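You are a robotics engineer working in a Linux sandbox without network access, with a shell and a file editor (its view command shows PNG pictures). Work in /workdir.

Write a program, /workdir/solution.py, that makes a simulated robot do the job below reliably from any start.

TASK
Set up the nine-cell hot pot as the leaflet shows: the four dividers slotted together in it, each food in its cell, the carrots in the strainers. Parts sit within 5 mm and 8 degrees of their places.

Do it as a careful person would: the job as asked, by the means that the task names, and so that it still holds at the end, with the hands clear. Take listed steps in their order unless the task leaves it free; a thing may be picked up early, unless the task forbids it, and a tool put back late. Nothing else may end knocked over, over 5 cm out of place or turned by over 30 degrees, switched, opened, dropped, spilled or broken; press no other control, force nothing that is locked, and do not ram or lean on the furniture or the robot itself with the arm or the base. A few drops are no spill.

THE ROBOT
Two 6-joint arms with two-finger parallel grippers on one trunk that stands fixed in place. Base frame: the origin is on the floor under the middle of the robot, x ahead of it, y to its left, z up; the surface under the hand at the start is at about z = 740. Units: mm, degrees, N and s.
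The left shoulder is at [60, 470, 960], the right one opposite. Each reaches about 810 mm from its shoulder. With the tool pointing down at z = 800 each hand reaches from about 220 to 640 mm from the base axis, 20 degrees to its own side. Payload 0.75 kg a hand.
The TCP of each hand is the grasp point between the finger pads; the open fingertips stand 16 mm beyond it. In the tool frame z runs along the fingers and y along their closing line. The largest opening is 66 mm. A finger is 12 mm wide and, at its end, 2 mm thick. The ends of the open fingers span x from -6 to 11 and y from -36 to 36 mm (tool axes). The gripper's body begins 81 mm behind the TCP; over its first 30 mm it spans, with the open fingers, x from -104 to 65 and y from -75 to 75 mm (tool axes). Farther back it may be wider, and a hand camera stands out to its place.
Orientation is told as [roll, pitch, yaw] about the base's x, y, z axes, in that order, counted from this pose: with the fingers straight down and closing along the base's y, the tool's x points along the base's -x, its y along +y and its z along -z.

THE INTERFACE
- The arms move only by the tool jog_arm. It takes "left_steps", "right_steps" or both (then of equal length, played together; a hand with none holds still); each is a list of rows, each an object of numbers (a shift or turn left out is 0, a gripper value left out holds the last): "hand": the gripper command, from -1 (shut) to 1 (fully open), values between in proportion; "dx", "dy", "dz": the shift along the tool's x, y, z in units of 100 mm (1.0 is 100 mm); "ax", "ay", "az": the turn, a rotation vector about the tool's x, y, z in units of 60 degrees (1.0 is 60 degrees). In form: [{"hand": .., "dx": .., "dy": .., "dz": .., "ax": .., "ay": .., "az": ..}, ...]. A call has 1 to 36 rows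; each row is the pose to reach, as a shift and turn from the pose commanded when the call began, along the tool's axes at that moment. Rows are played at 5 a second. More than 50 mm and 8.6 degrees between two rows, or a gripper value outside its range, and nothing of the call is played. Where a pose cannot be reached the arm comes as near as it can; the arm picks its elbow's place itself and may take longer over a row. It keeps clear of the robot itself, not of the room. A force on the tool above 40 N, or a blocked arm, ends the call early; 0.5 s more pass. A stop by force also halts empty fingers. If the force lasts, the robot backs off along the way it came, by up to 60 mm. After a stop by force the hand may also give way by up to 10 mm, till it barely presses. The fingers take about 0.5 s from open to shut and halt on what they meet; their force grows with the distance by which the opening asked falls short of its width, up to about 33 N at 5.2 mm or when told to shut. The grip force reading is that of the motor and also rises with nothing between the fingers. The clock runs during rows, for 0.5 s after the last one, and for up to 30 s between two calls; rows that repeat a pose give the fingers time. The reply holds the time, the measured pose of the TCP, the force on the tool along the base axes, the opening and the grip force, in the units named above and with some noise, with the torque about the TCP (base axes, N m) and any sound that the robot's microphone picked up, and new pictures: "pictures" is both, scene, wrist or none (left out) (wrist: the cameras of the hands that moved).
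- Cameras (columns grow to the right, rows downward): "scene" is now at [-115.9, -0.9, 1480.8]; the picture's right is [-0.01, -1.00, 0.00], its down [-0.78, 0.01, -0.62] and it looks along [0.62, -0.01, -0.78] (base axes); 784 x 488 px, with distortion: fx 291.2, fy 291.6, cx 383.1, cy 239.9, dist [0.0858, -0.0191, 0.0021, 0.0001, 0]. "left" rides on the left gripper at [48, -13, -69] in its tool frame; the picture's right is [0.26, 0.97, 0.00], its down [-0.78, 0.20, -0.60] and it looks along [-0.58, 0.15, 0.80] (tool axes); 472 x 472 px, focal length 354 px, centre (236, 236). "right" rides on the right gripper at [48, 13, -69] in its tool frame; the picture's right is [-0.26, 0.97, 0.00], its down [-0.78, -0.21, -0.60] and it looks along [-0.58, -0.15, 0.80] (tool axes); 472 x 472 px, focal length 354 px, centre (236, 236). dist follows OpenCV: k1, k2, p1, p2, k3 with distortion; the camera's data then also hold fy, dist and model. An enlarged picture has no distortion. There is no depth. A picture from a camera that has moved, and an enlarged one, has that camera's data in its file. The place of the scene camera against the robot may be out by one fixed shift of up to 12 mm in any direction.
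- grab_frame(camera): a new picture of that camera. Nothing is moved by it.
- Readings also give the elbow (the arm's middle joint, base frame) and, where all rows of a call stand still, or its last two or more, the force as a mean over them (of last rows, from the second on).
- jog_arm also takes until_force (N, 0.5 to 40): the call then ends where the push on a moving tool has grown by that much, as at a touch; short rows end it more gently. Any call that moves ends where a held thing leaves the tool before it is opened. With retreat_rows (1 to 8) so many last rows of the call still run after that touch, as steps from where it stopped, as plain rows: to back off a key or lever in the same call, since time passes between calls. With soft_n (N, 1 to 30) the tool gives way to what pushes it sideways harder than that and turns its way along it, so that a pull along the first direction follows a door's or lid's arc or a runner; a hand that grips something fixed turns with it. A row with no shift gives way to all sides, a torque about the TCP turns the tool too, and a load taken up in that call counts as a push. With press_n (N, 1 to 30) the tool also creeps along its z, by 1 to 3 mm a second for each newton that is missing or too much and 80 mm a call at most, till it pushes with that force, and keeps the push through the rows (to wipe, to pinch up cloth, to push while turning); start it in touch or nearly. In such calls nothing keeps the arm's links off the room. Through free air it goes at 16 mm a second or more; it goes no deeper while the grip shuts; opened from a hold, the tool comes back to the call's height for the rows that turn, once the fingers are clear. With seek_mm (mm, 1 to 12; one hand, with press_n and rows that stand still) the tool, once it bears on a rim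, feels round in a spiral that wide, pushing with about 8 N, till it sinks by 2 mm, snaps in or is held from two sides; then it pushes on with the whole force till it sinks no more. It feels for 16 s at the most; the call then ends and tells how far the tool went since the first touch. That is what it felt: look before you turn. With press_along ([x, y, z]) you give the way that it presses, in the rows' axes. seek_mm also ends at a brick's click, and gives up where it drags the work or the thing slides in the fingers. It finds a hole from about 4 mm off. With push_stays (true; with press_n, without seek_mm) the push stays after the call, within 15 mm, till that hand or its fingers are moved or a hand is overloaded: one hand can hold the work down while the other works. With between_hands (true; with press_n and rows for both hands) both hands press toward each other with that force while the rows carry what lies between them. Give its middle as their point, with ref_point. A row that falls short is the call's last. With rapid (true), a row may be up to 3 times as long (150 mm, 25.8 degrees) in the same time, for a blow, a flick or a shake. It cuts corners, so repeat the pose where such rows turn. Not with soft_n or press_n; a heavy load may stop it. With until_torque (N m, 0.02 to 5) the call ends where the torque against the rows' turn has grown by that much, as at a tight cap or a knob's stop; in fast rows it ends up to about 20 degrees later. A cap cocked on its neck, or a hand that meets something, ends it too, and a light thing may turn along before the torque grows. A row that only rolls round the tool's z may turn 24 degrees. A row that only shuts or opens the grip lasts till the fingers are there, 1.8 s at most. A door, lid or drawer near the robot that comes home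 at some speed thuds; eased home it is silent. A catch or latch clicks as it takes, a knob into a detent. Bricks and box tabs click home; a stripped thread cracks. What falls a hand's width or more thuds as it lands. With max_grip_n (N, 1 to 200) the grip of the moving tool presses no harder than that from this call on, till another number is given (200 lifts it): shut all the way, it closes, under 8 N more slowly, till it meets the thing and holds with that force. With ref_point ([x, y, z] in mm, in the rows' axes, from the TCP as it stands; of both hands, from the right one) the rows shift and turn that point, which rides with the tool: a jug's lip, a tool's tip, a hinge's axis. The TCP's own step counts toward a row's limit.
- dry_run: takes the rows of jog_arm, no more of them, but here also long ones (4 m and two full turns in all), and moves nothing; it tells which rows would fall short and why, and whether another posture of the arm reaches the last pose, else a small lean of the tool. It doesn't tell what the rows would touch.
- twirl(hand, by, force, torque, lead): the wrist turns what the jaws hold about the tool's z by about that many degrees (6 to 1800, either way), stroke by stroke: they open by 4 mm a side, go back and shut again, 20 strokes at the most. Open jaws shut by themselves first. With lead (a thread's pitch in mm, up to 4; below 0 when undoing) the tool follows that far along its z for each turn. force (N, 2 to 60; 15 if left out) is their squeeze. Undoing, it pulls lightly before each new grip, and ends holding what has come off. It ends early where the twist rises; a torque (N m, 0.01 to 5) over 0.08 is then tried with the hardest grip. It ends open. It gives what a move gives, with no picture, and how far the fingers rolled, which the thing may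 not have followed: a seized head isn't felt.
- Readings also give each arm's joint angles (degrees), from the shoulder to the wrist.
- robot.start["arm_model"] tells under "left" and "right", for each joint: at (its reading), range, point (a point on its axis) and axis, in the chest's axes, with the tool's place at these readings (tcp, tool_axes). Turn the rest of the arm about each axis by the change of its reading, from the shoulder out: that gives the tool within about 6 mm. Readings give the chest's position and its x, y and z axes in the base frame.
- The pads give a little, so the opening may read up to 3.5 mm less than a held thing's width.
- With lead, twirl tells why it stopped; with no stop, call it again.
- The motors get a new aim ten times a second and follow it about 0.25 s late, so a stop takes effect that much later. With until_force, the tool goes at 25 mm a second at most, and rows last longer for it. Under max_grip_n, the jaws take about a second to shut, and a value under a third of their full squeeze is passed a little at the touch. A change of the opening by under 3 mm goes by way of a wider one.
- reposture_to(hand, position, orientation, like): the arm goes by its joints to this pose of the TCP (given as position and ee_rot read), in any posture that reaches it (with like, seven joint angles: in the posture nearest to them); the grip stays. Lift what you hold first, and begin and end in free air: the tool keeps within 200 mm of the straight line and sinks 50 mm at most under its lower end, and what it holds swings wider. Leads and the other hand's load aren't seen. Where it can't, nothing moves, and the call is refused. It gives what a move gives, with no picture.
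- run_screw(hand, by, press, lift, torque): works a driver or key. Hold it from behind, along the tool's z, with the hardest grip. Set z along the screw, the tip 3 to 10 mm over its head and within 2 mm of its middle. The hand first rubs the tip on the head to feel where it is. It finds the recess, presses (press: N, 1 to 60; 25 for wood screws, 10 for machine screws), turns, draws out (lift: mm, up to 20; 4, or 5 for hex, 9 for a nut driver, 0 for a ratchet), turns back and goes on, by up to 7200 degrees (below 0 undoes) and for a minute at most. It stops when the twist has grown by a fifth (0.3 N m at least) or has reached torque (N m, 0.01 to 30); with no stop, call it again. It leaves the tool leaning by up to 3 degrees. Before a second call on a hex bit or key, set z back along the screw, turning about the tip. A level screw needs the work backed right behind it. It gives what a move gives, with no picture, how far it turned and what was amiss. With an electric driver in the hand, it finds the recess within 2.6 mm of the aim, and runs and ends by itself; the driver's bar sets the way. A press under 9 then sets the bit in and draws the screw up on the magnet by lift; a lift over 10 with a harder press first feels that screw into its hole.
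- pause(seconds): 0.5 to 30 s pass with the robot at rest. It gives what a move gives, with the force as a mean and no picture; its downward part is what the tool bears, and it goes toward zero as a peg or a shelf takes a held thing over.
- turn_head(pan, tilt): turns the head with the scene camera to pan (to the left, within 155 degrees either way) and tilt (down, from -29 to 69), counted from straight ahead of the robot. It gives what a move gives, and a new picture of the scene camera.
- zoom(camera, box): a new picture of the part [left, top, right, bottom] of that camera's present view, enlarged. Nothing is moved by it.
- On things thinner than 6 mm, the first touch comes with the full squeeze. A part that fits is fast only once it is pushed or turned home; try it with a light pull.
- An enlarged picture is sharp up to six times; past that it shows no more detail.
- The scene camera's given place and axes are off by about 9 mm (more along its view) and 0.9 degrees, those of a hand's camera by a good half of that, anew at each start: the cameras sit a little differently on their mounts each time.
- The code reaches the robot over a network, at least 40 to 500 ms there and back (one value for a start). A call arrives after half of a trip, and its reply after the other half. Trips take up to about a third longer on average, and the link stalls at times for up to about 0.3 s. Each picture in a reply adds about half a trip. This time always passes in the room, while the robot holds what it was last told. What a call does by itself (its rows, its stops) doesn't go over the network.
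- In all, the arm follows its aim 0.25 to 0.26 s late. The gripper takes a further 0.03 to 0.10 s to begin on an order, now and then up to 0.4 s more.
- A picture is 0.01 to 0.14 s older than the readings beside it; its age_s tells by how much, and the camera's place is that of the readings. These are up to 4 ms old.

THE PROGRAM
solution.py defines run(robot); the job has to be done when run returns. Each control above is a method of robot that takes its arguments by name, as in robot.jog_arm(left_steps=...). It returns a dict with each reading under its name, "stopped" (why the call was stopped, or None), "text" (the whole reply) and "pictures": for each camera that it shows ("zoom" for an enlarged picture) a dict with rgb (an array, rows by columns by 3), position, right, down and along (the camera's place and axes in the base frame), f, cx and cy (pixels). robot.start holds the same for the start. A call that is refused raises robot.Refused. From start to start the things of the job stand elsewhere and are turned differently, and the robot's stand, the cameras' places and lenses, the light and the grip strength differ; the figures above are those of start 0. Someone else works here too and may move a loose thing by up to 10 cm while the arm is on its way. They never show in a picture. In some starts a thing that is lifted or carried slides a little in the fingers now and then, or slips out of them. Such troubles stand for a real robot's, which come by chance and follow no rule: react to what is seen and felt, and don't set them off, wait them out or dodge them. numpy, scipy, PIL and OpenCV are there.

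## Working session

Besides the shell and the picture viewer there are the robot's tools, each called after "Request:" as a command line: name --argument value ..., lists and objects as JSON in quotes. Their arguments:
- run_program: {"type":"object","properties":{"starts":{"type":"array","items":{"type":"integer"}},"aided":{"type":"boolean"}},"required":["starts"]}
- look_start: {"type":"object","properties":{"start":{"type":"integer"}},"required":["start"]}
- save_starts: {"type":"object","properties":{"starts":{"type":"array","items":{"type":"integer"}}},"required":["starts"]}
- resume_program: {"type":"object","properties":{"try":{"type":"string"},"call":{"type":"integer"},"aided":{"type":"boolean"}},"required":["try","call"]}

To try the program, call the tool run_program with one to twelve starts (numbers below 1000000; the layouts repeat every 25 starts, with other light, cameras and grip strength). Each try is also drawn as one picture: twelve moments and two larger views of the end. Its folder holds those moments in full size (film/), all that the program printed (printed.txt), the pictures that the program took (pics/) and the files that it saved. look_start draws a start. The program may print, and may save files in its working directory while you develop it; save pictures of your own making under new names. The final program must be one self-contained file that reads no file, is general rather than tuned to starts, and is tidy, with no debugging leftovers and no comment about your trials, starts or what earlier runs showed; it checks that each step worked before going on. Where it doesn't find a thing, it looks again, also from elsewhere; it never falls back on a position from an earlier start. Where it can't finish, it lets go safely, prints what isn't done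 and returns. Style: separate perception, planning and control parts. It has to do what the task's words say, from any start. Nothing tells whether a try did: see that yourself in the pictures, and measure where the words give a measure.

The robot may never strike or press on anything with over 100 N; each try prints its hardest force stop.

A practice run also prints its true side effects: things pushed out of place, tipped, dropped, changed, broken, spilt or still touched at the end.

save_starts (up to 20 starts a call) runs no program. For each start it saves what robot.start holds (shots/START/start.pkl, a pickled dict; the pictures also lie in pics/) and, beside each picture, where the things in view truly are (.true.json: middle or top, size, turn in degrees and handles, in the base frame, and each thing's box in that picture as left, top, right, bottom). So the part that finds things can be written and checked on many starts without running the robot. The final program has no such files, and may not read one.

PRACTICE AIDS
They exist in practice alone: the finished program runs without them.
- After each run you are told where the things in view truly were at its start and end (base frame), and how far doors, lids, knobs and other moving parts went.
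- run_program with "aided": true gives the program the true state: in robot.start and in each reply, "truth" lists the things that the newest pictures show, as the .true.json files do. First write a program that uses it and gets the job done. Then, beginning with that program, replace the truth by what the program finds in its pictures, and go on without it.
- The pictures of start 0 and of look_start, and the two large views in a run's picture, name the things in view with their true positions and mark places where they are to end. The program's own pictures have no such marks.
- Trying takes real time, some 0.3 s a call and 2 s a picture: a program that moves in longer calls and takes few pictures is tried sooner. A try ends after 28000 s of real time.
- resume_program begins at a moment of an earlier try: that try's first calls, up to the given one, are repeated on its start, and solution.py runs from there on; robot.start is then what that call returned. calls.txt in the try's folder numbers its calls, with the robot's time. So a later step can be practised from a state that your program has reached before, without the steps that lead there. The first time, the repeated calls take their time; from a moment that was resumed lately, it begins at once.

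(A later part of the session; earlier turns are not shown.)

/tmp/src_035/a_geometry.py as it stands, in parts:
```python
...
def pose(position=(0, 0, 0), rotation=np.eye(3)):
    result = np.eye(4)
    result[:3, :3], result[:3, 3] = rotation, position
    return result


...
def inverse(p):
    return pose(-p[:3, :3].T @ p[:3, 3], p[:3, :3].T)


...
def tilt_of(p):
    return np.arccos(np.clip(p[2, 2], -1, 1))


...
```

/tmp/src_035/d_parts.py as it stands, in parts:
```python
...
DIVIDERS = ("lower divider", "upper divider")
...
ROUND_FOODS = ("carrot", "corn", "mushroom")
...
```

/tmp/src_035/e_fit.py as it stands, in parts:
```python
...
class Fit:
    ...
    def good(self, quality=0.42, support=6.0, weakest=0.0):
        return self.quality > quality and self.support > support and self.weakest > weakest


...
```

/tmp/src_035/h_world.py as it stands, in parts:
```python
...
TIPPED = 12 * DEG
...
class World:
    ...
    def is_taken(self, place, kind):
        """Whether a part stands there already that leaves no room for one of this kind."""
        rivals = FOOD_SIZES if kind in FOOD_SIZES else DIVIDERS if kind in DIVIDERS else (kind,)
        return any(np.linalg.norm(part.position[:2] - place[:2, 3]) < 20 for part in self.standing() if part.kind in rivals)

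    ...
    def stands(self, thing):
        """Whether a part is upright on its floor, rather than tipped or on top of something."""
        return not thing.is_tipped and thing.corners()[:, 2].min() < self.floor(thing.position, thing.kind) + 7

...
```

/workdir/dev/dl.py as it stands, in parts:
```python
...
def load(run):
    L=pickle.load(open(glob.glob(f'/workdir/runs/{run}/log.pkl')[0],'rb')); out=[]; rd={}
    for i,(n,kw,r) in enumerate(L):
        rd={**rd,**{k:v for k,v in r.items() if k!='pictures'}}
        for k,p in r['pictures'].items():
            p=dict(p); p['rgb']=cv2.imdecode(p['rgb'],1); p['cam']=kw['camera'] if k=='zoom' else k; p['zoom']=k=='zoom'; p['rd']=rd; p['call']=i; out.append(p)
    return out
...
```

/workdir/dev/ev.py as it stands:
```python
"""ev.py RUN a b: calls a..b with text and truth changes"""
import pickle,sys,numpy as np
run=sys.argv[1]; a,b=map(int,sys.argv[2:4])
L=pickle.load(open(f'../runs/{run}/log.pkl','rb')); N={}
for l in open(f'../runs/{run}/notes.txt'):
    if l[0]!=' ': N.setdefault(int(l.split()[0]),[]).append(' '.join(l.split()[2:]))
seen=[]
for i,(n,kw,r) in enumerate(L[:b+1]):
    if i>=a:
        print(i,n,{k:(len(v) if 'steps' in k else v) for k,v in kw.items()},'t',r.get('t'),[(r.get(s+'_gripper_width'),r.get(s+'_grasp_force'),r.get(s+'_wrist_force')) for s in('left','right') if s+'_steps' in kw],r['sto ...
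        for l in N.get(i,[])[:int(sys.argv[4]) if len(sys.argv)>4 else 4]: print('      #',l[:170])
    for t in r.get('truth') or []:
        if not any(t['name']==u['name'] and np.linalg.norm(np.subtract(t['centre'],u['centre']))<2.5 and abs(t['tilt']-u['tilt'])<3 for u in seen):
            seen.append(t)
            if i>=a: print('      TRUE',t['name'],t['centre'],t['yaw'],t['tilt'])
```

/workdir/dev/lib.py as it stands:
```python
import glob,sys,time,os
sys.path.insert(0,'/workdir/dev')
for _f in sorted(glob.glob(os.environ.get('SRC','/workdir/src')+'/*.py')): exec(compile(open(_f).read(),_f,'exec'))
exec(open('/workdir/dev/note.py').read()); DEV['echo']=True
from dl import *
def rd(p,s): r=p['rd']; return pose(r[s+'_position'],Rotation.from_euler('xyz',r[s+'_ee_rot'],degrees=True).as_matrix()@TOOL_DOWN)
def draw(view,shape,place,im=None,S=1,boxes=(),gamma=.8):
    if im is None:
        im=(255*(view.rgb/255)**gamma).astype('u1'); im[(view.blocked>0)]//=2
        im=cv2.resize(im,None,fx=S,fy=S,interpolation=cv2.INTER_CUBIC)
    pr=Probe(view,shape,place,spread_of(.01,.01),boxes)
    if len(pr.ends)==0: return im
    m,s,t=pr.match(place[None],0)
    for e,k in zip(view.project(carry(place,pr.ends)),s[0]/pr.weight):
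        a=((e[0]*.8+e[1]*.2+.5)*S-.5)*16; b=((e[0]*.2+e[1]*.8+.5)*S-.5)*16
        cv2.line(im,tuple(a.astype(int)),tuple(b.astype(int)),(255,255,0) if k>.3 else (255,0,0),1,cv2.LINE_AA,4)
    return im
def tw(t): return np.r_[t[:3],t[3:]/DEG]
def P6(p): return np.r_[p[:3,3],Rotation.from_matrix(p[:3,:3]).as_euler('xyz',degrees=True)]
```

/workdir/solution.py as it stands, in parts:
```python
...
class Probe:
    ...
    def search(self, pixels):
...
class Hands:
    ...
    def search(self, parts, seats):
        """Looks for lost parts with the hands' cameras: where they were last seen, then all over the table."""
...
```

```bash
cd /workdir; grep -E "vessel pot" runs/035_start9/notes.txt | tail -32 | head -16 | cut -c1-120; sed -n '619,630p' runs/035_start9/calls.txt | cut -c1-160; cat dev/replay.py; cat dev/rp.py
```

```text
538 272/1229 vessel pot Fit(q0.72 s124 n0.0 w0.67) [-0.0 -0.0 0.0 -0.0 0.0 -0.0]
544 275/1240 vessel pot Fit(q0.72 s125 n0.0 w0.68) [0.0 0.0 -0.0 0.0 0.0 0.0]
562 292/1287 vessel pot Fit(q0.71 s106 n0.0 w0.67) [-0.1 0.0 0.0 0.0 -0.0 -0.0]
573 293/1303 vessel pot Fit(q0.72 s125 n0.3 w0.67) [-0.1 -0.7 0.0 0.0 0.0 -0.2]
577 295/1310 vessel pot Fit(q0.72 s87 n0.0 w0.64) [0.0 -0.1 0.0 0.0 0.0 0.0]
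581 295/1315 vessel pot Fit(q0.74 s47 n0.1 w0.61) [0.0 -0.3 0.0 -0.0 0.0 -0.0]
592 296/1339 vessel pot Fit(q0.72 s120 n0.4 w0.69) [0.4 0.6 -0.0 -0.0 0.0 0.3]
596 298/1345 vessel pot Fit(q0.72 s121 n0.0 w0.69) [0.0 -0.0 0.0 0.0 -0.0 -0.0]
606 315/1383 vessel pot Fit(q0.71 s119 n0.0 w0.67) [-0.0 -0.0 0.0 -0.0 -0.0 -0.0]
610 317/1390 vessel pot Fit(q0.56 s94 n0.0 w0.48) [0.0 0.0 -0.0 -0.0 -0.0 0.0]
620 331/1422 vessel pot Fit(q0.42 s71 n0.7 w0.38) [1.2 -1.6 0.0 -0.0 -0.0 -0.1]
621 334/1427 vessel pot Fit(q0.43 s74 n1.2 w0.39) [1.9 -3.0 0.0 -0.0 -0.0 -0.1]
625 335/1433 vessel pot Fit(q0.43 s74 n1.2 w0.38) [2.2 -3.0 0.0 0.0 0.0 -0.1]
626 338/1437 vessel pot Fit(q0.39 s68 n2.4 w0.32) [4.4 -6.0 0.0 0.0 -0.0 -0.1]
630 339/1443 vessel pot Fit(q0.39 s69 n2.2 w0.35) [3.6 -5.9 0.0 -0.0 0.0 -0.1]
631 342/1447 vessel pot Fit(q0.27 s51 n3.0 w0.21) [4.5 8.5 -0.1 -0.0 -0.0 -0.1]
619 1657.0 s zoom
620 1668.0 s zoom
621 1668.7 s zoom
622 1672.6 s zoom
623 1673.1 s zoom
624 1674.8 s turn_head
625 1675.3 s zoom
626 1676.0 s zoom
627 1679.8 s zoom
628 1680.4 s zoom
629 1682.1 s turn_head
630 1682.5 s zoom
"""replay.py RUN [first last]: replays a try's log; draws the fits made at these calls."""
from hv import *
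class End(Exception): pass
class Replay:
    Refused=KeyError
    def __init__(s,run):
        s.L=pickle.load(open(f'/workdir/runs/{run}/log.pkl','rb')); s.i=0; s.start=s.get(0); s.last=s.start
    def get(s,i):
        r=dict(s.L[i][2]); r['pictures']={k:dict(p,rgb=cv2.imdecode(p['rgb'],1)) for k,p in r['pictures'].items()}; DEV['n']=i
        for k,v in s.L[i][1].items():
            if 'steps' in k and 'hand' not in v[0] and 'hand' in v[-1]: r['stopped']='dev slip'
        return r
    def __getattr__(s,n):
        def f(**kw):
            if s.i+1>=len(s.L): raise End
            if n=='jog_arm' and s.L[s.i+1][0]!=n: print('   (extra jog)'); return s.last
            acc={}
            while True:
                s.i+=1
                if s.i>=len(s.L) or s.i>DEV.get('last',1e9): raise End
                r=s.get(s.i); acc.update(r)
                if s.L[s.i][0]=='jog_arm': s.last=r
                if s.L[s.i][0]==n: return acc
                print('   (skipped',s.i,s.L[s.i][0],')')
        return f
if __name__=='__main__':
    run=sys.argv[1]; want=list(map(int,sys.argv[2:])); ims=[]; lab=[]; _fs=fit_shape; import lib
    def fs(views,shape,guess,spread,boxes=(),effort=1):
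        f=_fs(views,shape,guess,spread,boxes,effort)
        if DEV['n'] in want and len(views)==1:
            for v in views: ims.append(draw(v,shape,f.pose,boxes=boxes,S=1.5,gamma=.7)); lab.append('%d %s'%(DEV['n'],lib._fmt(f)))
        return f
    lib.fit_shape=fs; DEV['last']=max(want or [1e9]); DEV['echo']=not want
    try: lib.run(Replay(run))
    except (End,Trouble) as e: print('end',e)
    if ims: mont(ims,cols=min(len(ims),2),labels=lab)
"""rp.py RUN last: echo the notes of a replay up to a call"""
from replay import *
import lib
DEV['last']=int(sys.argv[2])
try: lib.run(Replay(sys.argv[1]))
except (End,Trouble) as e: print('end',e)
```

```bash
cd /workdir; sed -n 1,95p src/a_geometry.py; grep -n "inverse(" src/*.py | grep -E "^\S+\s+(self|thing|arm|giver|view|pot|wide|moved|step)[a-z_.]* = " | cut -c1-170
```

```text
"""Sets up the nine-cell hot pot.

The arms cannot work upright where the pot stands, so the pot is drawn near, filled in the
leaflet's order (dividers, strainers, tofu and corn, the other foods) and slid back.
Lengths are in mm; poses are 4 x 4 matrices in the base frame.
"""
import collections
import contextlib
import functools
import itertools
import typing

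import cv2
import numpy as np
from scipy import ndimage
from scipy.spatial import KDTree
from scipy.spatial.transform import Rotation

# ======================================================================================
# Geometry
# ======================================================================================

DEG = np.pi / 180
X, Y, Z = np.eye(3)
TOOL_DOWN = np.diag([-1.0, 1.0, -1.0])


def unit(v):
    v = np.asarray(v, float)
    return v / np.maximum(np.linalg.norm(v, axis=-1, keepdims=True), 1e-12)


def wrap(angle, period=2 * np.pi):
    return (angle + period / 2) % period - period / 2


def turn(vector):
    """Rotation matrix of a rotation vector."""
    return cv2.Rodrigues(np.asarray(vector, float))[0]


def turn_vector(matrix):
    return Rotation.from_matrix(matrix[:3, :3]).as_rotvec()


def swing(a, b):
    """The shortest rotation that takes direction a to direction b."""
    axis = np.cross(a, b)
    return turn(unit(axis) * np.arctan2(np.linalg.norm(axis), np.dot(a, b)))


def pose(position=(0, 0, 0), rotation=np.eye(3)):
    result = np.eye(4)
    result[:3, :3], result[:3, 3] = rotation, position
    return result


def flat_pose(x, y, z, yaw=0.0):
    return pose((x, y, z), turn(Z * yaw))


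def inverse(p):
    return pose(-p[:3, :3].T @ p[:3, 3], p[:3, :3].T)


def carry(p, points):
    """Points of a frame, told in the frame that its pose p is given in."""
    return np.asarray(points, float) @ p[:3, :3].T + p[:3, 3]


def shifted(p, shift):
    return pose(p[:3, 3] + shift, p[:3, :3])


def at_height(p, z):
    return shifted(p, Z * (z - p[2, 3]))


def nudged(p, twist):
    """The pose shifted (first three numbers) and turned (last three) along its own axes."""
    return p @ pose(twist[:3], turn(twist[3:]))


def steps_of(twists):
    steps = np.tile(np.eye(4), (len(twists), 1, 1))
    steps[:, :3, :3], steps[:, :3, 3] = Rotation.from_rotvec(twists[:, 3:]).as_matrix(), twists[:, :3]
    return steps


def twist_between(a, b):
    step = inverse(a) @ b
    return np.r_[step[:3, 3], turn_vector(step)]


def gap(a, b):
src/a_geometry.py:91:    step = inverse(a) @ b
src/g_calibration.py:12:    view.pose = inverse(reading) @ view.told
src/h_world.py:84:        step = place @ inverse(thing.pose)
src/i_sight.py:149:            arm.grip = inverse(arm.pose) @ fit.pose
src/i_sight.py:163:            giver.grip = inverse(giver.pose) @ fit.pose
src/i_sight.py:214:            pot.pose = view.told @ self.scene_error @ inverse(view.told) @ seen
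src/m_control.py:244:        self.grip = max(either_way_up(thing.kind, inverse(grasp.tool)), key=tilt_of)
```

```bash
cd /workdir; cat dev/wn.py; awk '$1>=650 && $1<=672' runs/035_start12/notes.txt | grep -E "world|soup" | cut -c1-200; cat src/g_calibration.py | sed -n 1,102p
```

```text
"""wn.py RUN call: plan on from the world noted at (or before) that call, assuming that every move works"""
from lib import *
import re
class R: start=pickle.load(open('../shots/0/start.pkl','rb'))
def world_at(run,call):
    J=Job(R); W=J.world; blk=None; on=False
    for l in open(f'../runs/{run}/notes.txt'):
        if l[0]!=' ':
            on=' world ' in l and int(l.split()[0])<=call
            if on: blk=[]
        elif on: blk.append(l)
    for l in blk:
        k=l.split('[')[0].strip(); v=np.array(l.split('[')[1].split(']')[0].split(),float)
        next(t for t in [W.pot,W.tray,W.rack]+W.parts if t.kind==k and t.pose is None).pose=pose(v[:3],Rotation.from_euler('xyz',v[3:],degrees=True).as_matrix())
    return J
def play(J,n=12):
    W=J.world; H=J.hands; J.calibrated=True; J.pot_is_away=True; J.workplace=W.pot.pose; J.tries['search']=9
    def nudge(arm,thing,touch,goal): thing.pose=goal
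    def put(arm,goal): t=arm.held; arm.give_up(); t.pose=goal; note('put',t.kind,goal)
    def hand(g,grasp,place): t=g.held; g.give_up(); H.other(g).take(t,grasp)
    H.nudge=nudge; H.pick=lambda arm,thing,grasp: arm.take(thing,grasp); H.put=put; H.hand_over=hand
    for _ in range(n):
        if not J.step(): break
    return J.undone()
if __name__=='__main__': print(play(world_at(sys.argv[1],int(sys.argv[2]))))
650 480/1674 fallen soup Fit(q0.73 s32 n0.6 w0.57) Fit(q0.73 s33 n1.9 w0.56) Fit(q0.73 s32 n1.9 w0.57) Fit(q0.75 s31 n1.5 w0.60) [415.7 -104.1 763.5 -37.0 -88.8 119.0]
650 480/1674 found soup Fit(q0.73 s32 n0.6 w0.57) [417.5 -91.3 763.3] 89.07
650 487/1681 move rescue soup left 0.95 upper divider [334.3 -41.5 771.2 0.8 0.1 -0.4] [1.5 0.0 25.4 0.0 -10.1 0.0] 2 None
666 492/1716 no move rescue soup
671 494/1726 standing soup Fit(q0.73 s9 n0.1 w0.68) 0.95 [0.0 0.1 0.2 0.1 -0.0 -0.0]
672 495/1728 world 
672 497/1731 no move rescue soup


# ======================================================================================
# Perception: where the cameras and the hands truly are
# ======================================================================================

SCENE_CAMERA_SPREAD = spread_of((7, 7, 13), 0.65)


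def find_mount(view, reading, opening):
    """The pose of a hand's camera in the tool's frame, from how it sees its fingers."""
    view.pose = inverse(reading) @ view.told
    spread = spread_about(view.pose, np.eye(4), spread_of((3.5, 3.5, 8), 0.3))
    fit = fit_shape([view], fingers_shape(opening), np.eye(4), spread, effort=6)
    return inverse(fit.pose) @ view.pose, fit


def levelling(camera, standing, edge):
    """The likeliest error of the camera's pose, from where it sees a thing that stands flat and the trunk's edge."""
    def flaws(state):
        true = nudged(camera, SCENE_CAMERA_SPREAD @ state)
        place, rays = true @ inverse(camera) @ standing, carry(true @ inverse(camera), edge) - true[:3, 3]
        return np.r_[place[2, 3] - TABLE, place[:2, 2], (TRUNK_EDGE - true[:3, 3]) @ unit(np.cross(*rays))]

    state = np.zeros(6)
    for _ in range(3):
        slope = np.array([flaws(state + 1e-3 * step) - flaws(state) for step in np.eye(6)]).T / 1e-3
        state = state - np.linalg.pinv(slope) @ flaws(state)
    return nudged(np.eye(4), SCENE_CAMERA_SPREAD @ state)


class Calibration:
    """Maps an arm's readings to its true pose: joint offsets, and small twists at base and tool."""

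    SPREAD = np.repeat([2.2 * DEG, 9, 3, 0.6 * DEG, 0.4, 0.3 * DEG], [6, 2, 1, 3, 3, 3])
    LOCAL = spread_of(0.7, 0.25) ** 2
    PIVOT = np.array([400.0, 0.0, 800.0])

    def __init__(self, chain):
        self.chain = chain
        self.values, self.sightings = np.zeros(18), []
        self.leftover, self.leftover_at = np.zeros(6), np.eye(4)
        self.prior = np.diag(self.SPREAD**-2) + self.near_readings()
        self.covariance = np.linalg.inv(self.prior)

    def near_readings(self):
        """What is known of the joint offsets beforehand: together they shift the fingertips by millimetres only."""
        side = np.sign(self.chain.shoulder[1])
        usual = [tool_pose((x, side * y, 850), 0) for x, y in ((300, 0), (300, 300), (450, 100), (550, 300))]
        shifts = np.concatenate([self.slope(place)[:3] for place in usual]) * (np.arange(18) < 6) / 7
        return shifts.T @ shifts

    def ends(self):
        base = pose(self.PIVOT + self.values[6:9], turn(self.values[9:12])) @ pose(-self.PIVOT)
        return base, nudged(np.eye(4), self.values[12:])

    def modelled(self, reading):
        base, tool = self.ends()
        return base @ self.chain.tool(self.chain.joints(reading) + self.values[:6]) @ tool

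    def local(self, place):
        """What the model missed at the newest sighting; it fades with the distance from there."""
        distance, angle = gap(place, self.leftover_at)
        return self.leftover * np.exp(-(distance / 130) ** 2 - (angle / (35 * DEG)) ** 2)

    def true_pose(self, reading):
        place = self.modelled(reading)
        return nudged(place, self.local(place))

    def reading_for(self, place):
        base, tool = self.ends()
        bare = inverse(base) @ nudged(place, -self.local(place)) @ inverse(tool)
        return self.chain.tool(self.chain.joints(bare) - self.values[:6])

    def slope(self, reading):
        tool, points, axes = self.chain.frames(self.chain.joints(reading) + self.values[:6])
        shifts = np.r_[np.cross(axes, tool[:3, 3] - points), np.eye(3), np.cross(np.eye(3), tool[:3, 3] - self.PIVOT)]
        turns = np.r_[axes, np.zeros((3, 3)), np.eye(3)]
        return np.r_[np.c_[shifts @ tool[:3, :3], turns @ tool[:3, :3]], np.eye(6)].T

    def spread(self, reading):
        slope = self.slope(reading)
        return np.linalg.cholesky(slope @ self.covariance @ slope.T + 2 * self.LOCAL)

    def solve(self):
        for rounds in range(4):
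            stiffness, pull = self.prior.copy(), -self.prior @ self.values
            for reading, seen, noise in self.sightings:
                miss, slope = twist_between(self.modelled(reading), seen), self.slope(reading)
                weight = np.linalg.inv(noise + self.LOCAL)
                weight /= 1 + (rounds > 0) * miss @ weight @ miss / 20
                stiffness += slope.T @ weight @ slope
                pull += slope.T @ weight @ miss
            self.covariance = np.linalg.inv(stiffness)
            self.values += self.covariance @ pull

    def learn(self, reading, seen, information):
        noise = np.linalg.inv(information + np.linalg.inv(spread_of(30, 20) ** 2))
        self.sightings.append((reading, seen, noise))
        self.solve()
        self.leftover_at = self.modelled(reading)
        self.leftover = self.LOCAL @ np.linalg.solve(self.LOCAL + noise, twist_between(self.leftover_at, seen))
```

```bash
cd /workdir/dev; export OMP_NUM_THREADS=1 OPENBLAS_NUM_THREADS=1; python ed.py <<'E'
        step = place @ inverse(thing.pose)
        for moved
=====
        step = place @ np.linalg.inv(thing.pose)
        for moved
#####
        if thing.kind not in DIVIDERS and self.stands(thing):
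=====
        if thing.kind not in DIVIDERS and self.stands(thing) and tilt_of(thing.pose) < TIPPED / 2:
#####
            if fits := [fit for fit in fits if fit.good(0.55)]:
=====
            if fits := [fit for fit in fits if fit.good(0.55) and not self.world.is_taken(fit.pose, thing.kind)]:
#####
    if tilt_of(thing.pose) > TIPPED and not (thing.kind in DIVIDERS and abs(thing.pose[2, 1]) > np.cos(TIPPED)):
        return None
=====
    on_a_side = thing.kind not in ROUND_FOODS and np.abs(thing.pose[2, :2]).max() > np.cos(TIPPED)
    if thing.is_tipped and not on_a_side:
        return None
E
sed -n 95,125p ../src/a_geometry.py; grep -n "ROUND_FOODS =\|FOOD_SIZES =" -A1 ../src/d_parts.py; python wn.py 035_start12 672 | cut -c1-220
```

```text
def gap(a, b):
    """Distance and angle between two poses."""
    twist = twist_between(a, b)
    return np.linalg.norm(twist[:3]), np.linalg.norm(twist[3:])


def yaw_of(p):
    return np.arctan2(p[1, 0], p[0, 0])


def tilt_of(p):
    return np.arccos(np.clip(p[2, 2], -1, 1))


def tool_pose(position, yaw, along=-Z):
    """A hand turned by yaw about the vertical, then leaned so that its fingers point along."""
    return pose(position, swing(-Z, unit(along)) @ turn(Z * yaw) @ TOOL_DOWN)


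def tool_yaw(p):
    return yaw_of(swing(p[:3, 2], -Z) @ p[:3, :3] @ TOOL_DOWN)


class Chain:
    """Kinematics of one arm: waist, shoulder, elbow and a roll-pitch-roll wrist."""

    WRIST_TO_TOOL = np.array([[0.0, 0, 1], [0, 1, 0], [-1, 0, 0]])
    MASSES = (0.8, 0.7, 0.7)

    def __init__(self, model, chest):
        points = np.array(model["point"]) + chest
14:FOOD_SIZES = {"tofu": (34, 34), "soup": (40, 26), "carrot": (39, 24), "corn": (43, 25), "mushroom": (45, 24)}
15:ROUND_FOODS = ("carrot", "corn", "mushroom")
16-
0 4/4 move rescue soup right 0.00 soup [419.3 -78.8 763.1 37.0 88.8 -61.0] [-36.5 2.2 11.3 -88.4 52.0 90.5] 0 [410.0 -44.0 763.1 37.0 88.8 -61.0]
0 4/4 misfit
0 4/4 move rescue soup right 2.72 soup [410.0 -44.0 763.1 37.0 88.8 -61.0] [-8.3 4.4 13.0 -90.0 0.0 -100.7] 26 None
0 4/4 misfit
0 9/8 handover soup 13.79 [3.8 -0.0 2.1 0.0 5.0 180.0] [427.7 -1.4 983.4 38.3 -31.9 -121.2]
0 13/12 put soup [315.0 200.0 740.0 0.0 0.0 -0.4]
0 13/13 move the upper divider at cell (+0, -0.5) left 1.02 upper divider [581.6 228.7 777.0 0.0 0.1 3.5] [2.2 0.0 25.2 0.0 -5.0 0.0] 2 [332.9 -42.3 771.0 0.0 0.0 -0.1]
0 13/13 put upper divider [332.9 -42.3 771.0 0.0 0.0 -0.1]
0 13/13 misfit the upper divider at cell (+0, -0.5) 0.00
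0 13/13 no move the strainer at cell (+0, -1)
0 14/14 move the soup at cell (+0, +0) left 19.91 soup [315.0 200.0 740.0 0.0 0.0 -0.4] [2.8 0.0 24.0 0.0 0.0 0.0] 40 [333.0 -4.3 744.0 0.0 0.0 -0.1]
0 14/14 put soup [333.0 -4.3 744.0 0.0 0.0 -0.1]
0 14/14 misfit the soup at cell (+0, +0) 0.00
0 14/14 no move the strainer at cell (+0, -1)
0 16/15 move the carrot at cell (+0, +1) right 33.34 carrot [581.2 -185.5 743.5 0.0 0.0 4.2] [-0.3 -0.3 23.8 0.0 -15.0 45.0] 39 [333.1 71.7 748.0 0.0 0.0 -0.1]
0 16/15 put carrot [333.1 71.7 748.0 0.0 0.0 -0.1]
0 16/15 misfit the carrot at cell (+0, +1) 0.00
0 16/15 no move the strainer at cell (+0, -1)
0 17/17 move the mushroom at cell (-1, +1) right 33.68 mushroom [442.5 -265.9 743.5 0.0 0.0 -1.7] [2.0 2.0 21.0 0.0 0.0 45.0] 45 [257.1 71.8 744.0 0.0 0.0 -0.1]
0 17/17 put mushroom [257.1 71.8 744.0 0.0 0.0 -0.1]
0 17/17 misfit the mushroom at cell (-1, +1) 0.00
0 17/17 no move the strainer at cell (+0, -1)
0 18/18 move the mushroom at cell (+1, -1) right 32.52 mushroom [589.3 -326.4 743.5 0.0 0.0 12.2] [2.0 2.0 21.0 0.0 0.0 45.0] 45 [408.9 -80.4 744.0 0.0 0.0 -0.1]
0 18/18 put mushroom [408.9 -80.4 744.0 0.0 0.0 -0.1]
0 18/18 misfit the mushroom at cell (+1, -1) 0.00
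0 18/18 no move the strainer at cell (+0, -1)
['the strainer at cell (+0, -1)', 'the carrot at cell (+0, -1)']
```

```bash
cd /workdir; grep -E "TROUBLE|move |found|handover" runs/035_start11/notes.txt | cut -c1-230 | sed -n 1,22p; cd dev; python ev.py 035_start8 36 48 2 | cut -c1-200
```

```text
70 36/165 move the lower divider at cell (+0.5, +0) left 0.32 lower divider [511.2 360.9 777.0 -0.3 -0.0 30.3] [2.8 -0.0 25.0 0.0 0.0 -0.0] 2 [369.8 -2.1 771.0 0.0 0.0 -90.0]
77 36/179 TROUBLE the move was stopped: dev slip 15
93 47/213 found lower divider Fit(q0.78 s168 n0.6 w0.68) [423.9 154.0 741.2] 89.78
93 49/215 move rescue lower divider left 0.11 lower divider [423.9 154.0 741.2 89.8 0.1 -28.9] [2.0 17.2 2.0 -89.7 -45.0 -0.2] 0 [414.6 188.7 741.2 89.8 0.1 -28.9]
106 49/240 TROUBLE the lower divider does not stand where it was left
121 59/272 found lower divider Fit(q0.81 s185 n0.6 w0.72) [419.9 165.0 741.2] 89.82
121 61/275 move rescue lower divider left 0.00 lower divider [419.9 165.0 741.2 -89.8 -0.1 151.7] [-2.7 -17.3 0.8 -89.8 -15.0 -180.0] 0 [389.9 217.0 741.2 -89.8 -0.1 151.7]
134 62/305 TROUBLE the lower divider does not stand where it was left
149 72/337 found lower divider Fit(q0.82 s188 n0.5 w0.77) [411.3 178.7 741.3] 89.80
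149 74/340 move rescue lower divider left 0.00 lower divider [411.3 178.7 741.3 -89.8 -0.1 152.0] [-2.7 -17.4 0.8 -89.8 -15.0 -179.9] 0 [389.3 216.8 741.3 -89.8 -0.1 152.0]
162 75/367 TROUBLE the lower divider does not stand where it was left
177 84/395 found lower divider Fit(q0.83 s198 n1.0 w0.79) [404.1 190.5 741.4] 89.82
177 85/395 move rescue lower divider left 14.01 lower divider [404.1 190.5 741.4 89.8 0.2 -28.1] [5.8 17.3 0.0 -90.0 0.0 170.2] 54.00 None
183 89/410 handover lower divider 10.34 [-52.2 0.0 25.0 0.0 0.0 0.0] [481.2 24.0 992.3 41.0 -32.6 8.2]
209 92/461 move the lower divider at cell (-0.5, +0) left 0.31 lower divider [545.9 300.1 776.3 0.2 0.2 30.3] [2.8 -0.0 25.0 0.0 0.0 -0.0] 2 [293.8 -2.3 771.0 -0.0 -0.0 -90.0]
227 95/495 move the upper divider at cell (+0, -0.5) left 1.03 upper divider [528.5 330.4 776.6 0.0 0.1 30.3] [2.2 0.0 25.2 0.0 -5.0 0.0] 2 [331.7 -40.3 771.0 0.0 0.0 -0.0]
246 98/529 move the upper divider at cell (+0, +0.5) left 0.60 upper divider [564.5 270.4 776.9 0.0 0.1 30.3] [2.8 0.0 25.0 0.0 0.0 0.0] 2 [331.8 35.7 771.0 0.0 0.0 -0.0]
270 105/575 move the strainer at cell (+0, +1) right 12.57 strainer [690.3 -324.3 740.0 0.0 0.0 -98.1] [28.5 0.6 93.6 0.0 -20.0 90.0] 12 [315.0 -240.0 740.0 0.0 0.0 -38.1]
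285 107/602 move the strainer at cell (+0, +1) right 4.55 strainer [314.6 -239.3 740.0 0.0 0.0 -37.8] [29.1 0.0 93.6 0.0 -20.0 0.0] 14 [331.8 73.7 744.0 0.0 0.0 90.0]
301 110/632 move the strainer at cell (+0, +1) left 0.26 strainer [331.4 69.2 744.0 0.0 0.0 89.8] [25.7 0.0 93.0 0.0 0.0 180.0] 14 [331.8 73.7 744.0 0.0 0.0 90.0]
317 113/658 move the strainer at cell (+0, -1) right 11.54 strainer [700.1 -197.9 740.0 0.0 0.0 -99.9] [28.5 -1.1 93.5 0.0 -35.0 90.0] 12 [331.7 -78.3 744.0 -0.0 -0.0 -90.0]
324 113/670 TROUBLE the move was stopped: dev slip 7
36 zoom {'camera': 'scene', 'box': [278, 170, 458, 282]} t None []  
      # vessel pot Fit(q0.70 s46 n0.1 w0.51) [0.0 -0.1 0.0 -0.0 0.0 -0.0]
37 grab_frame {'camera': 'right'} t None []  
      # bearings right Fit(q0.65 s61 n0.6 w0.60) [-0.5 0.3 -0.1 0.1 0.1 0.1]
38 jog_arm {'right_steps': 12} t 103.5 [(24.2, 0.2, [0.8, 1.1, 1.2])]  
      # go right [468.7 -80.6 800.0 0.0 0.0 2.2] off [-0.2 -0.3 -2.9] 0.56
39 jog_arm {'right_steps': 10} t 106.3 [(24.2, 0.1, [-2.1, -0.6, 0.8])]  
      # go right [468.8 -80.5 801.0 0.0 0.0 2.2] off [-2.0 -0.6 -4.6] 0.65
40 jog_arm {'right_steps': 10} t 109.2 [(24.2, 0.1, [-5.4, -4.2, 0.6])]  
      # go right [469.8 -80.2 802.0 0.0 0.0 2.2] off [-2.2 -4.1 -8.3] 1.40
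      # TROUBLE the fingers do not get around the pot
41 jog_arm {'left_steps': 20} t 114.0 [(24.0, 0.2, [2.7, -1.2, -0.4])]  
      # go left [300.0 480.0 1000.0 0.0 0.0 -30.0] off [-1.5 -1.3 -0.4] 0.17
42 jog_arm {'right_steps': 22} t 119.3 [(24.2, 0.1, [3.5, -0.2, 0.3])]  
      # go right [300.0 -480.0 1000.0 0.0 0.0 30.0] off [-0.2 0.2 -0.5] 0.07
43 zoom {'camera': 'scene', 'box': [278, 170, 458, 282]} t None []  
      # vessel pot Fit(q0.71 s136 n0.0 w0.64) [0.0 0.0 0.0 0.0 -0.0 0.0]
44 zoom {'camera': 'scene', 'box': [415, 190, 562, 281]} t None []  
      # vessel tray Fit(q0.73 s238 n0.0 w0.70) [0.0 -0.0 0.0 0.0 0.0 -0.0]
45 zoom {'camera': 'scene', 'box': [178, 171, 348, 277]} t None []  
      # vessel rack Fit(q0.74 s223 n0.0 w0.73) [-0.0 0.0 0.0 0.0 0.0 0.0]
      # standing lower divider Fit(q0.71 s51 n0.1 w0.61) 1 [0.1 0.0 -0.1 0.0 0.0 -0.0]
46 zoom {'camera': 'scene', 'box': [387, 132, 518, 213]} t None []  
      # standing strainer Fit(q0.62 s45 n0.0 w0.57) 1.00 [0.0 0.0 0.0 0.0 0.0 0.0]
      # standing strainer Fit(q0.61 s43 n0.0 w0.58) 0.97 [-0.0 0.0 0.0 0.0 0.0 -0.0]
47 jog_arm {'left_steps': 19} t 128.0 [(24.0, 0.1, [-4.9, 3.9, 0.7])]  
      # go left [459.7 150.2 845.0 0.0 0.0 2.2] off [-0.2 -0.4 -0.0] 0.20
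48 zoom {'camera': 'scene', 'box': [278, 170, 458, 282]} t None []  
      # vessel pot Fit(q0.68 s90 n0.0 w0.58) [-0.0 0.0 0.0 0.0 -0.0 0.0]
```

```bash
cd /workdir/dev; awk '$1>=28 && $1<=60' ../runs/035_start8/notes.txt | grep " go " | cut -c1-140; python - <<'E'
import pickle,numpy as np
L=pickle.load(open('../runs/035_start8/log.pkl','rb'))
for i in (35,38,39,40):
    n,kw,r=L[i]; print(i,r['right_position'],r['right_ee_rot'],r['right_joint angles'],r['left_position']); 
    if i>38: print(np.array([[x[k] for k in('dx','dy','dz','ax','ay','az')] for x in kw['right_steps']]).round(3)*[100,100,100,60,60,60])
print(L[40][2]['text'][:900])
E
```

```text
28 29/98 go right [437.1 -22.7 900.0 0.0 -5.0 46.9] off [-1.8 -0.2 0.7] 0.26
30 31/102 go right [300.0 -480.0 1000.0 0.0 0.0 30.0] off [0.4 -0.1 1.3] 0.42
31 31/105 go left [459.7 150.2 845.0 0.0 0.0 2.2] off [-0.9 0.2 1.8] 0.32
34 31/108 go left [459.7 150.2 800.0 0.0 0.0 2.2] off [0.4 0.8 -1.7] 0.29
35 31/111 go right [468.7 -80.6 845.0 0.0 0.0 2.2] off [-0.3 0.1 -0.8] 0.20
38 32/115 go right [468.7 -80.6 800.0 0.0 0.0 2.2] off [-0.2 -0.3 -2.9] 0.56
39 32/116 go right [468.8 -80.5 801.0 0.0 0.0 2.2] off [-2.0 -0.6 -4.6] 0.65
40 32/117 go right [469.8 -80.2 802.0 0.0 0.0 2.2] off [-2.2 -4.1 -8.3] 1.40
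41 32/119 go left [300.0 480.0 1000.0 0.0 0.0 -30.0] off [-1.5 -1.3 -0.4] 0.17
42 32/122 go right [300.0 -480.0 1000.0 0.0 0.0 30.0] off [-0.2 0.2 -0.5] 0.07
47 34/130 go left [459.7 150.2 845.0 0.0 0.0 2.2] off [-0.2 -0.4 -0.0] 0.20
50 35/134 go left [459.7 150.2 800.0 0.0 0.0 2.2] off [-1.2 0.1 -1.5] 0.21
51 35/136 go right [468.7 -80.6 845.0 0.0 0.0 2.2] off [0.4 0.8 -0.6] 0.22
54 35/140 go right [468.7 -80.6 800.0 0.0 0.0 2.2] off [-1.3 -0.4 -1.5] 0.62
59 35/150 go left [257.8 110.2 846.9 -0.4 0.3 0.0] off [-0.2 -1.3 0.4] 0.30
60 35/152 go left [300.0 480.0 1000.0 0.0 0.0 -30.0] off [0.6 0.4 2.9] 0.32
35 [467.9, -84.3, 847.4] [2.1, 1.2, 0.3] [42.5, 49.3, 0.0, 52.9, 2.5, 77.3, 41.7] [459.0, 146.9, 797.6]
38 [467.7, -84.9, 800.2] [1.6, 1.4, 0.6] [42.6, 53.0, 0.0, 55.2, 2.2, 71.8, 41.3] [458.6, 147.2, 796.9]
39 [465.9, -85.0, 799.5] [1.7, 1.6, 0.0] [42.6, 52.7, 0.0, 55.7, 2.5, 71.6, 41.8] [458.4, 147.4, 796.6]
[[ -4.2    5.9  -18.1   -1.32  -1.14   0.6 ]
 [ -4.1    6.   -19.5   -1.38  -1.14   0.6 ]
 [ -4.     6.1  -22.4   -1.44  -1.2    0.66]
 [ -2.2    4.5  -23.3   -1.26  -0.96   0.72]
 [  0.8    1.2  -10.    -0.18   0.24   0.84]
 [  0.8    1.3  -11.7   -0.24   0.18   0.9 ]
 [  0.7    1.2   -7.5   -0.24   0.18   0.9 ]
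 [  0.7    1.1   -4.2   -0.24   0.18   0.96]
 [  0.6    1.    -2.1   -0.24   0.18   0.96]
 [  0.6    1.    -1.    -0.24   0.18   0.96]]
40 [466.7, -88.2, 796.8] [1.0, 2.0, 0.7] [42.5, 53.3, 0.0, 55.2, 2.2, 72.4, 41.0] [458.4, 147.4, 796.0]
[[ -8.2    4.   -19.8   -1.44  -1.86  -0.36]
 [ -8.4    4.1  -21.3   -1.44  -1.92  -0.42]
 [ -8.8    4.2  -24.4   -1.5   -1.98  -0.48]
 [ -9.3    4.5  -29.    -1.56  -2.1   -0.6 ]
 [ -3.1   -2.9   -9.1    0.3   -0.12  -0.6 ]
 [ -3.7   -2.6  -12.7    0.18  -0.24  -0.66]
 [ -3.8   -2.7   -8.1    0.24  -0.24  -0.66]
 [ -3.9   -2.8   -4.6    0.24  -0.24  -0.66]
 [ -4.    -2.9   -2.3    0.24  -0.24  -0.6 ]
 [ -4.    -3.    -1.2    0.24  -0.24  -0.6 ]]
t: 109.2
left_position: [458.4, 147.4, 796.0]
left_ee_rot: [0.6, 0.2, 2.7]
left_wrist_force: [-0.2, 0.0, 0.6]
left_torque: [0.03, -0.01, 0.01]
left_gripper_width: 24.0
left_grasp_force: 0.0
left_joint angles: [39.1, 43.5, 0.0, 74.5, -0.3, 62.6, 41.9]
left_elbow: [255.1, 312.1, 1135.6]
right_position: [466.7, -88.2, 796.8]
right_ee_rot: [1.0, 2.0, 0.7]
right_wrist_force: [-5.4, -4.2, 0.6]
right_torque: [-0.01, 0.02, -0.04]
right_gripper_width: 24.2
right_grasp_force: 0.1
right_joint angles: [42.5, 53.3, 0.0, 55.2, 2.2, 72.4, 41.0]
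right_elbow: [265.3, -282.0, 1092.6]
right joints allow a turn about the tool's z of: [130.0, -210.0]
chest position: [-0.1, -0.1, 960.0]
chest axes: [[1.0, 0.0, 0.0], [0.0, 1.0, 0.0], [0.0, 0.0, 1.0]]
head pan, tilt: [-0.1, 49.9]
```

```bash
cd /workdir; python build.py final; cat > dev/lint.py <<'E'
import ast,re,collections
s=open('/workdir/solution.py').read(); t=ast.parse(s)
words=collections.Counter(re.findall(r'[A-Za-z_]\w*',s))
loads={n.id for n in ast.walk(t) if isinstance(n,ast.Name) and isinstance(n.ctx,ast.Load)}
attrs={n.attr for n in ast.walk(t) if isinstance(n,ast.Attribute) and isinstance(n.ctx,ast.Load)}
for n in ast.walk(t):
    if isinstance(n,(ast.FunctionDef,ast.ClassDef)) and n.name not in loads|attrs and not n.name.startswith('__') and n.name!='run': print('unused def',n.name)
    if isinstance(n,ast.Attribute) and isinstance(n.ctx,ast.Store) and n.attr not in attrs: print('unused attr',n.attr,n.lineno)
    if isinstance(n,ast.alias) and (n.asname or n.name) not in loads: print('unused import',n.name)
    if isinstance(n,ast.FunctionDef):
        L={m.id for m in ast.walk(n) if isinstance(m,ast.Name) and isinstance(m.ctx,ast.Load)}
        for m in ast.walk(n):
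            if isinstance(m,ast.Name) and isinstance(m.ctx,ast.Store) and m.id not in L and m.id!='_': print('unused local',n.name,m.id)
        for a in n.args.args:
            if a.arg not in L and a.arg not in('self','cls'): print('unused arg',n.name,a.arg)
for n in t.body:
    if isinstance(n,ast.Assign):
        for m in ast.walk(n):
            if isinstance(m,ast.Name) and isinstance(m.ctx,ast.Store) and m.id not in loads: print('unused global',m.id)
import builtins
defs={n.id for n in ast.walk(t) if isinstance(n,ast.Name) and isinstance(n.ctx,ast.Store)}|{n.name for n in ast.walk(t) if isinstance(n,(ast.FunctionDef,ast.ClassDef))}|{n.arg for n in ast.walk(t) if isinstance(n,ast.arg)}|{(n.asname or n.name) for n in ast.walk(t) if isinstance(n,ast.alias)}|{n.name for n in ast.walk(t) if isinstance(n,ast.ExceptHandler)}
print('undefined',loads-defs-set(dir(builtins)))
print('long',collections.Counter(len(l)//10*10 for l in s.split('\n') if len(l)>120))
print([l for l in s.split('\n') if re.search(r'\bnote\(|truth|open\(|pickle|trial|debug|print\(',l)])
E
python dev/lint.py; cat src/c_shapes.py src/d_parts.py | head -260
```

```text
2690 lines
unused attr amount 574
undefined set()
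long Counter({120: 28, 130: 9, 140: 2})
['            print(f"Looking again, as {trouble}.")', '    print("Not done: " + "; ".join(undone) + "." if undone else "The hot pot is set up.")']


# ======================================================================================
# Perception: shapes of the parts
# ======================================================================================


class Shape:
    """What a camera sees of a part: edge pieces, outlines of convex bodies, and boxes that hide."""

    OUTLINE_PIECES = 28

    def __init__(self):
        self.ends = np.zeros((0, 2, 3))
        self.faces = np.zeros((0, 2, 3))
        self.radius = np.zeros(0)
        self.weight = np.zeros(0)
        self.bodies = []
        self.boxes = []

    def line(self, points, piece=15.0, weight=1.0, faces=((0, 0, 0), (0, 0, 0)), radius=0.0):
        """An edge; it shows if one of its faces is turned to the camera. A radius makes it a rod."""
        points = np.array(points, float)
            cuts = np.linspace(a, b, max(1, round(np.linalg.norm(b - a) / piece)) + 1)
            count = len(cuts) - 1
            for side in (radius, -radius) if radius else (0.0,):
                self.ends = np.concatenate([self.ends, np.stack([cuts[:-1], cuts[1:]], axis=1)])
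                self.faces = np.concatenate([self.faces, np.tile(faces, (count, 1, 1))])
                self.radius = np.r_[self.radius, [side] * count]
                self.weight = np.r_[self.weight, [weight] * count]

    def ring(self, radius, z, count, weight, face=(0, 0, 0)):
        points = circle(radius / np.cos(np.pi / count) ** (2 / 3), z, count)
        self.line(np.r_[points, points[:1]], 100, weight, (face, face))

    def box(self, a, b):
        self.boxes.append((pose((np.array(a) + b) / 2), np.abs(np.array(b) - a) / 2))

    @staticmethod
    def joined(placed):
        """One shape made of (shape, pose) pairs."""
        whole = Shape()
        for shape, place in placed:
            whole.ends = np.concatenate([whole.ends, carry(place, shape.ends)])
            whole.faces = np.concatenate([whole.faces, shape.faces @ place[:3, :3].T])
            whole.radius = np.r_[whole.radius, shape.radius]
            whole.weight = np.r_[whole.weight, shape.weight]
            whole.bodies += [carry(place, body) for body in shape.bodies]
            whole.boxes += shape.boxes_at(place)
        return whole

    def boxes_at(self, place):
        return [(place @ centre, half) for centre, half in self.boxes]

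    def seen_from(self, eye):
        """Ends and weights of the pieces that face an eye given in the part's frame."""
        middle = self.ends.mean(axis=1)
        sight = unit(eye - middle)
        facing = np.einsum("nij,nj->ni", self.faces, sight).max(axis=1) >= 0
        aside = unit(np.cross(self.ends[:, 1] - self.ends[:, 0], sight)) * self.radius[:, None]
        outlines = [self.outline(body, eye) for body in self.bodies]
        return (np.concatenate([(self.ends + aside[:, None])[facing]] + outlines),
                np.r_[self.weight[facing], np.ones(len(outlines) * self.OUTLINE_PIECES)])

    def outline(self, body, eye):
        """Short, evenly spread pieces of the outline of a convex cloud of points."""
        local = (body - eye) @ swing(Z, unit(body.mean(axis=0) - eye))
        flat = local[:, :2] / local[:, 2:]
        order = cv2.convexHull(flat.astype(np.float32), returnPoints=False)[:, 0]
        order = np.r_[order, order[0]]
        marks = np.r_[0, np.cumsum(np.linalg.norm(np.diff(flat[order], axis=0), axis=1))]
        wanted = (np.arange(self.OUTLINE_PIECES)[:, None] + (0.15, 0.85)) * marks[-1] / self.OUTLINE_PIECES
        return np.stack([np.interp(wanted, marks, body[order, k]) for k in range(3)], axis=-1)


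def circle(radius, z, count):
    angles = np.arange(count) * 2 * np.pi / count
    return np.stack([radius * np.cos(angles), radius * np.sin(angles), np.full(count, z)], axis=1)


def rectangle(x, y, z):
    return np.array([(x, y, z), (-x, y, z), (-x, -y, z), (x, -y, z), (x, y, z)])


def rounded_square(half, corner, z, steps=3):
    points = []
    for quarter in range(4):
        angles = (quarter + np.linspace(0, 1, steps + 1)) * np.pi / 2
        centre = np.sign([np.cos(angles.mean()), np.sin(angles.mean())]) * (half - corner)
        points += [(centre[0] + corner * np.cos(a), centre[1] + corner * np.sin(a), z) for a in angles]
    return np.array(points + points[:1])


def turned_body(profile):
    """Points of a body of revolution from (radius, height) pairs."""
    return np.concatenate([circle(radius, z, 36) for radius, z in profile])


def rounded_block(low, high, edge):
    corners = np.array(list(itertools.product(*zip(np.add(low, edge), np.subtract(high, edge)))))
    ways = unit(np.array(list(itertools.product((0, 1, 2), repeat=3)))[1:])
    return (corners[:, None] + edge * np.sign(corners - corners.mean(axis=0))[:, None] * ways).reshape(-1, 3)


TABLE = 740.0
TRUNK_EDGE = np.array([(178.0, -250.0, 833.0), (178.0, 250.0, 833.0)])
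TRAY_HALF, TRAY_FLOOR, TRAY_RIM = 105.0, 3.5, 9.2
POT_FLOOR, POT_RIM, POT_WALL = 4.0, 64.0, 115.5
CELL = 76.0
DIVIDER_LENGTH, DIVIDER_HEIGHT = 225.0, 54.0
RACK_HALF, RACK_FLOOR, RACK_PITCH = np.array([85.0, 63.5]), 10.0, 35.0
CUP_RADIUS, CUP_HEIGHT, CUP_FLOOR = 29.0, 40.0, 4.0
STRAINER_GRIP = np.array([28.5, 0.0, 85.0])
FINGER_TIP, MAX_OPENING = np.array([2.8, 0.0, 16.0]), 66.0
DIVIDERS = ("lower divider", "upper divider")
FOOD_SIZES = {"tofu": (34, 34), "soup": (40, 26), "carrot": (39, 24), "corn": (43, 25), "mushroom": (45, 24)}
ROUND_FOODS = ("carrot", "corn", "mushroom")


def pot_shape():
    """Origin under the middle; the handles and the guide ribs are on the walls at +y and -y."""
    shape = Shape()
    shape.line(rounded_square(119.0, 13.0, POT_RIM))
    shape.line(rounded_square(114.4, 10.0, POT_RIM + 0.35))
    for quarter in range(4):
        rotation = turn(Z * quarter * np.pi / 2)
        shape.box(rotation @ (115, -109, 3), rotation @ (116.5, 109, 63))
    for side in (-1, 1):
        shape.line([(-25, side * 139.1, 55.2), (25, side * 139.1, 55.2)], radius=3.8)
        for end in (-1, 1):
            shape.line([(end * 35, side * 120, 55.2), (end * 35, side * 129, 55.2)], radius=3.8)
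            for rib in (-1, 1):
                inner, outer, lip = end * CELL / 2 + rib * np.array([1.9, 5.85, 4.3])
                for x in (inner, outer):
                    shape.line([(x, side * 106.1, 6), (x, side * 106.1, 48)], weight=0.6)
                for x in (lip, outer):
                    shape.line([(x, side * 106.1, 55.2), (x, side * 113.5, 55.2)], weight=0.6)
                shape.box((inner, side * 106.1, 3), (outer, side * 114, 48))
    return shape


def divider_shape(slots_up):
    """Origin in the middle, x along the plate, z up."""
    long, high = DIVIDER_LENGTH / 2, DIVIDER_HEIGHT / 2
    slot = np.array([(6, high), (2, high - 7), (2, -0.6), (-2, -0.6), (-2, high - 7), (-6, high)])
    end = np.array([(long - 5, -high), (long, 5 - high), (long, high - 5), (long - 5, high)])
    border = np.concatenate([end, slot + (CELL / 2, 0), slot - (CELL / 2, 0), -end])
    holes = [circle(4.35, 0, 6)[:, :2] + (x, 0) for x in (-87, -65, -12, 12, 65, 87)]
    shape = Shape()
    for face in (-1, 1):
        for loop in [border] + holes:
            points = np.insert(loop, 1, face, axis=1)
            for a, b in zip(points, np.roll(points, -1, axis=0)):
                if loop is border:
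                    shape.line([a, b], 14, faces=(face * Y, unit(np.cross(Y, b - a))))
                else:
                    shape.line([a, b], weight=0.3, faces=(face * Y, face * Y))
    shape.box((2.5 - long, -0.4, 1.5 - high), (long - 2.5, 0.4, high - 1.5))
    return Shape.joined([(shape, pose(rotation=turn(X * np.pi * (not slots_up))))])


def strainer_shape():
    """Origin under the middle of the cup, x toward the handle."""
    shape = Shape()
    grip = np.array([6.0, 7.0, 15.0])
    shape.bodies = [turned_body([(CUP_RADIUS - 0.5, 1), (CUP_RADIUS, CUP_HEIGHT)]),
                    rounded_block(STRAINER_GRIP - grip, STRAINER_GRIP + grip, 3.3)]
    shape.ring(CUP_RADIUS - 0.3, CUP_HEIGHT, 24, 0.6)
    for out, side in itertools.product((-1, 1), repeat=2):
        stem = [(STRAINER_GRIP[0] + 1.4 * out, 5 * side, z) for z in (42, 68)]
        shape.line(stem, 7, 0.7, (out * X, side * Y))
    for k in range(24):
        rotation = turn(Z * k * np.pi / 12)
        hole = (circle(3.6, CUP_RADIUS, 6)[:, ::-1] + Z * (26.2 if k % 2 else 13.2)) @ rotation.T
        shape.line(np.r_[hole, hole[:1]], weight=0.25, faces=(rotation @ (1, 0, -0.25),) * 2)
    shape.box(STRAINER_GRIP - grip + 2.5, STRAINER_GRIP + grip - 2.5)
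    for k in range(10):
        wall = flat_pose(0, 0, 0, k * np.pi / 5) @ pose((26.2, 0, 21))
        shape.boxes.append((wall, np.array([0.4, 8.5, 17.5])))
    return shape


def food_shape(kind):
    """Origin under the middle."""
    shape = Shape()
    if kind == "tofu":
        shape.bodies = [rounded_block((-17, -17, 0), (17, 17, 33.8), 2.5)]
        shape.line(rectangle(16.3, 16.3, 33.1), 8, 0.3, (Z, Z))
    elif kind == "soup":
        shape.bodies = [rounded_block((-20, -20, 0), (20, 20, 25.8), 3.5)]
        shape.line(rectangle(19, 19, 24.8), 9, 0.3, (Z, Z))
    elif kind == "carrot":
        shape.bodies = [turned_body([(18.5, 0), (19.5, 1), (19.5, 22.8), (18.5, 23.8)])]
        shape.ring(19.1, 23.5, 16, 0.4, Z)
        shape.ring(19.1, 0.3, 16, 0.4, -Z)
    elif kind == "corn":
        shape.bodies = [turned_body([(19.2, 0.4), (21.6, 4.4), (21.6, 21.2), (19.2, 24.8)])]
        shape.ring(13.0, 24.8, 16, 0.7, Z)
        shape.ring(13.0, 0.4, 16, 0.7, -Z)
    else:
        shape.bodies = [turned_body([(21.5, 1.4), (22.7, 7.4), (21.3, 14.4), (14.3, 20.4), (5, 24)])]
        shape.ring(21.5, 1.0, 24, 0.8, -Z)
        for k in range(6):
            shape.line(np.array([(3, 0, 23.9), (10.5, 0, 22.6)]) @ turn(Z * (k + 0.5) * np.pi / 3).T, 4, 0.8, (Z, Z), 0.72)
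    shape.box((-13, -13, 2), (13, 13, 15 if kind == "mushroom" else FOOD_SIZES[kind][1] - 2.5))
    return shape


def edge_shape(points):
    shape = Shape()
    shape.line(points)
    return shape


def finger_corners(side, opening, back):
    """Corners of a finger's section, back mm behind its tip."""
    return np.array([(x, side * (opening / 2 + y), FINGER_TIP[2] - back)
                     for x in (-1.7 - 0.353 * back, 8.1 + 0.206 * back)
                     for y in (0.0985 * back, 2.1 + 0.433 * back)])


def fingers_shape(opening):
    """The fingers' outline as their own camera sees it, in the tool's frame."""
    shape = Shape()
    for side in (-1, 1):
        tip = finger_corners(side, opening, 0)
        shape.line([tip[0] + X, tip[2] - X], 2.4)
        shape.line([tip[0], finger_corners(side, opening, 40)[0]], 4)
        shape.line([tip[3], finger_corners(side, opening, 25)[3]], 3)
    return shape


def hand_pieces(opening):
    """The convex pieces of a hand in the tool's frame, each as its 2 x 2 x 2 corners."""
    def section(side, back, half_width, inner, outer):
        return [[(FINGER_TIP[0] + x, side * (opening / 2 + y), FINGER_TIP[2] - back) for y in (inner, outer)]
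                for x in (-half_width, half_width)]

    pieces = []
    for side in (-1, 1):
        tip, knuckle, root = section(side, 0, 5, 0, 2), section(side, 63, 24, 5, 29.5), section(side, 92, 29, 5, 29.5)
        pieces += [[tip, knuckle], [knuckle, root]]
    for spans in (((-35, 35), (-75, 75), (-111, -74)), ((35, 66), (-27, 27), (-100, -64)),
                  ((-104, -35), (-27, 27), (-145, -81)), ((-35, 35), (-38, 38), (-235, -111))):
        pieces.append(np.reshape(list(itertools.product(*spans)), (2, 2, 2, 3)))
    return np.array(pieces, float)


SHAPES = {"pot": pot_shape(), "strainer": strainer_shape(),
          "tray": edge_shape(rounded_square(TRAY_HALF, 13, TRAY_RIM)),
          "rack": edge_shape(rectangle(*RACK_HALF, RACK_FLOOR - 0.9)),
          "lower divider": divider_shape(True), "upper divider": divider_shape(False),
          **{kind: food_shape(kind) for kind in FOOD_SIZES}}
```

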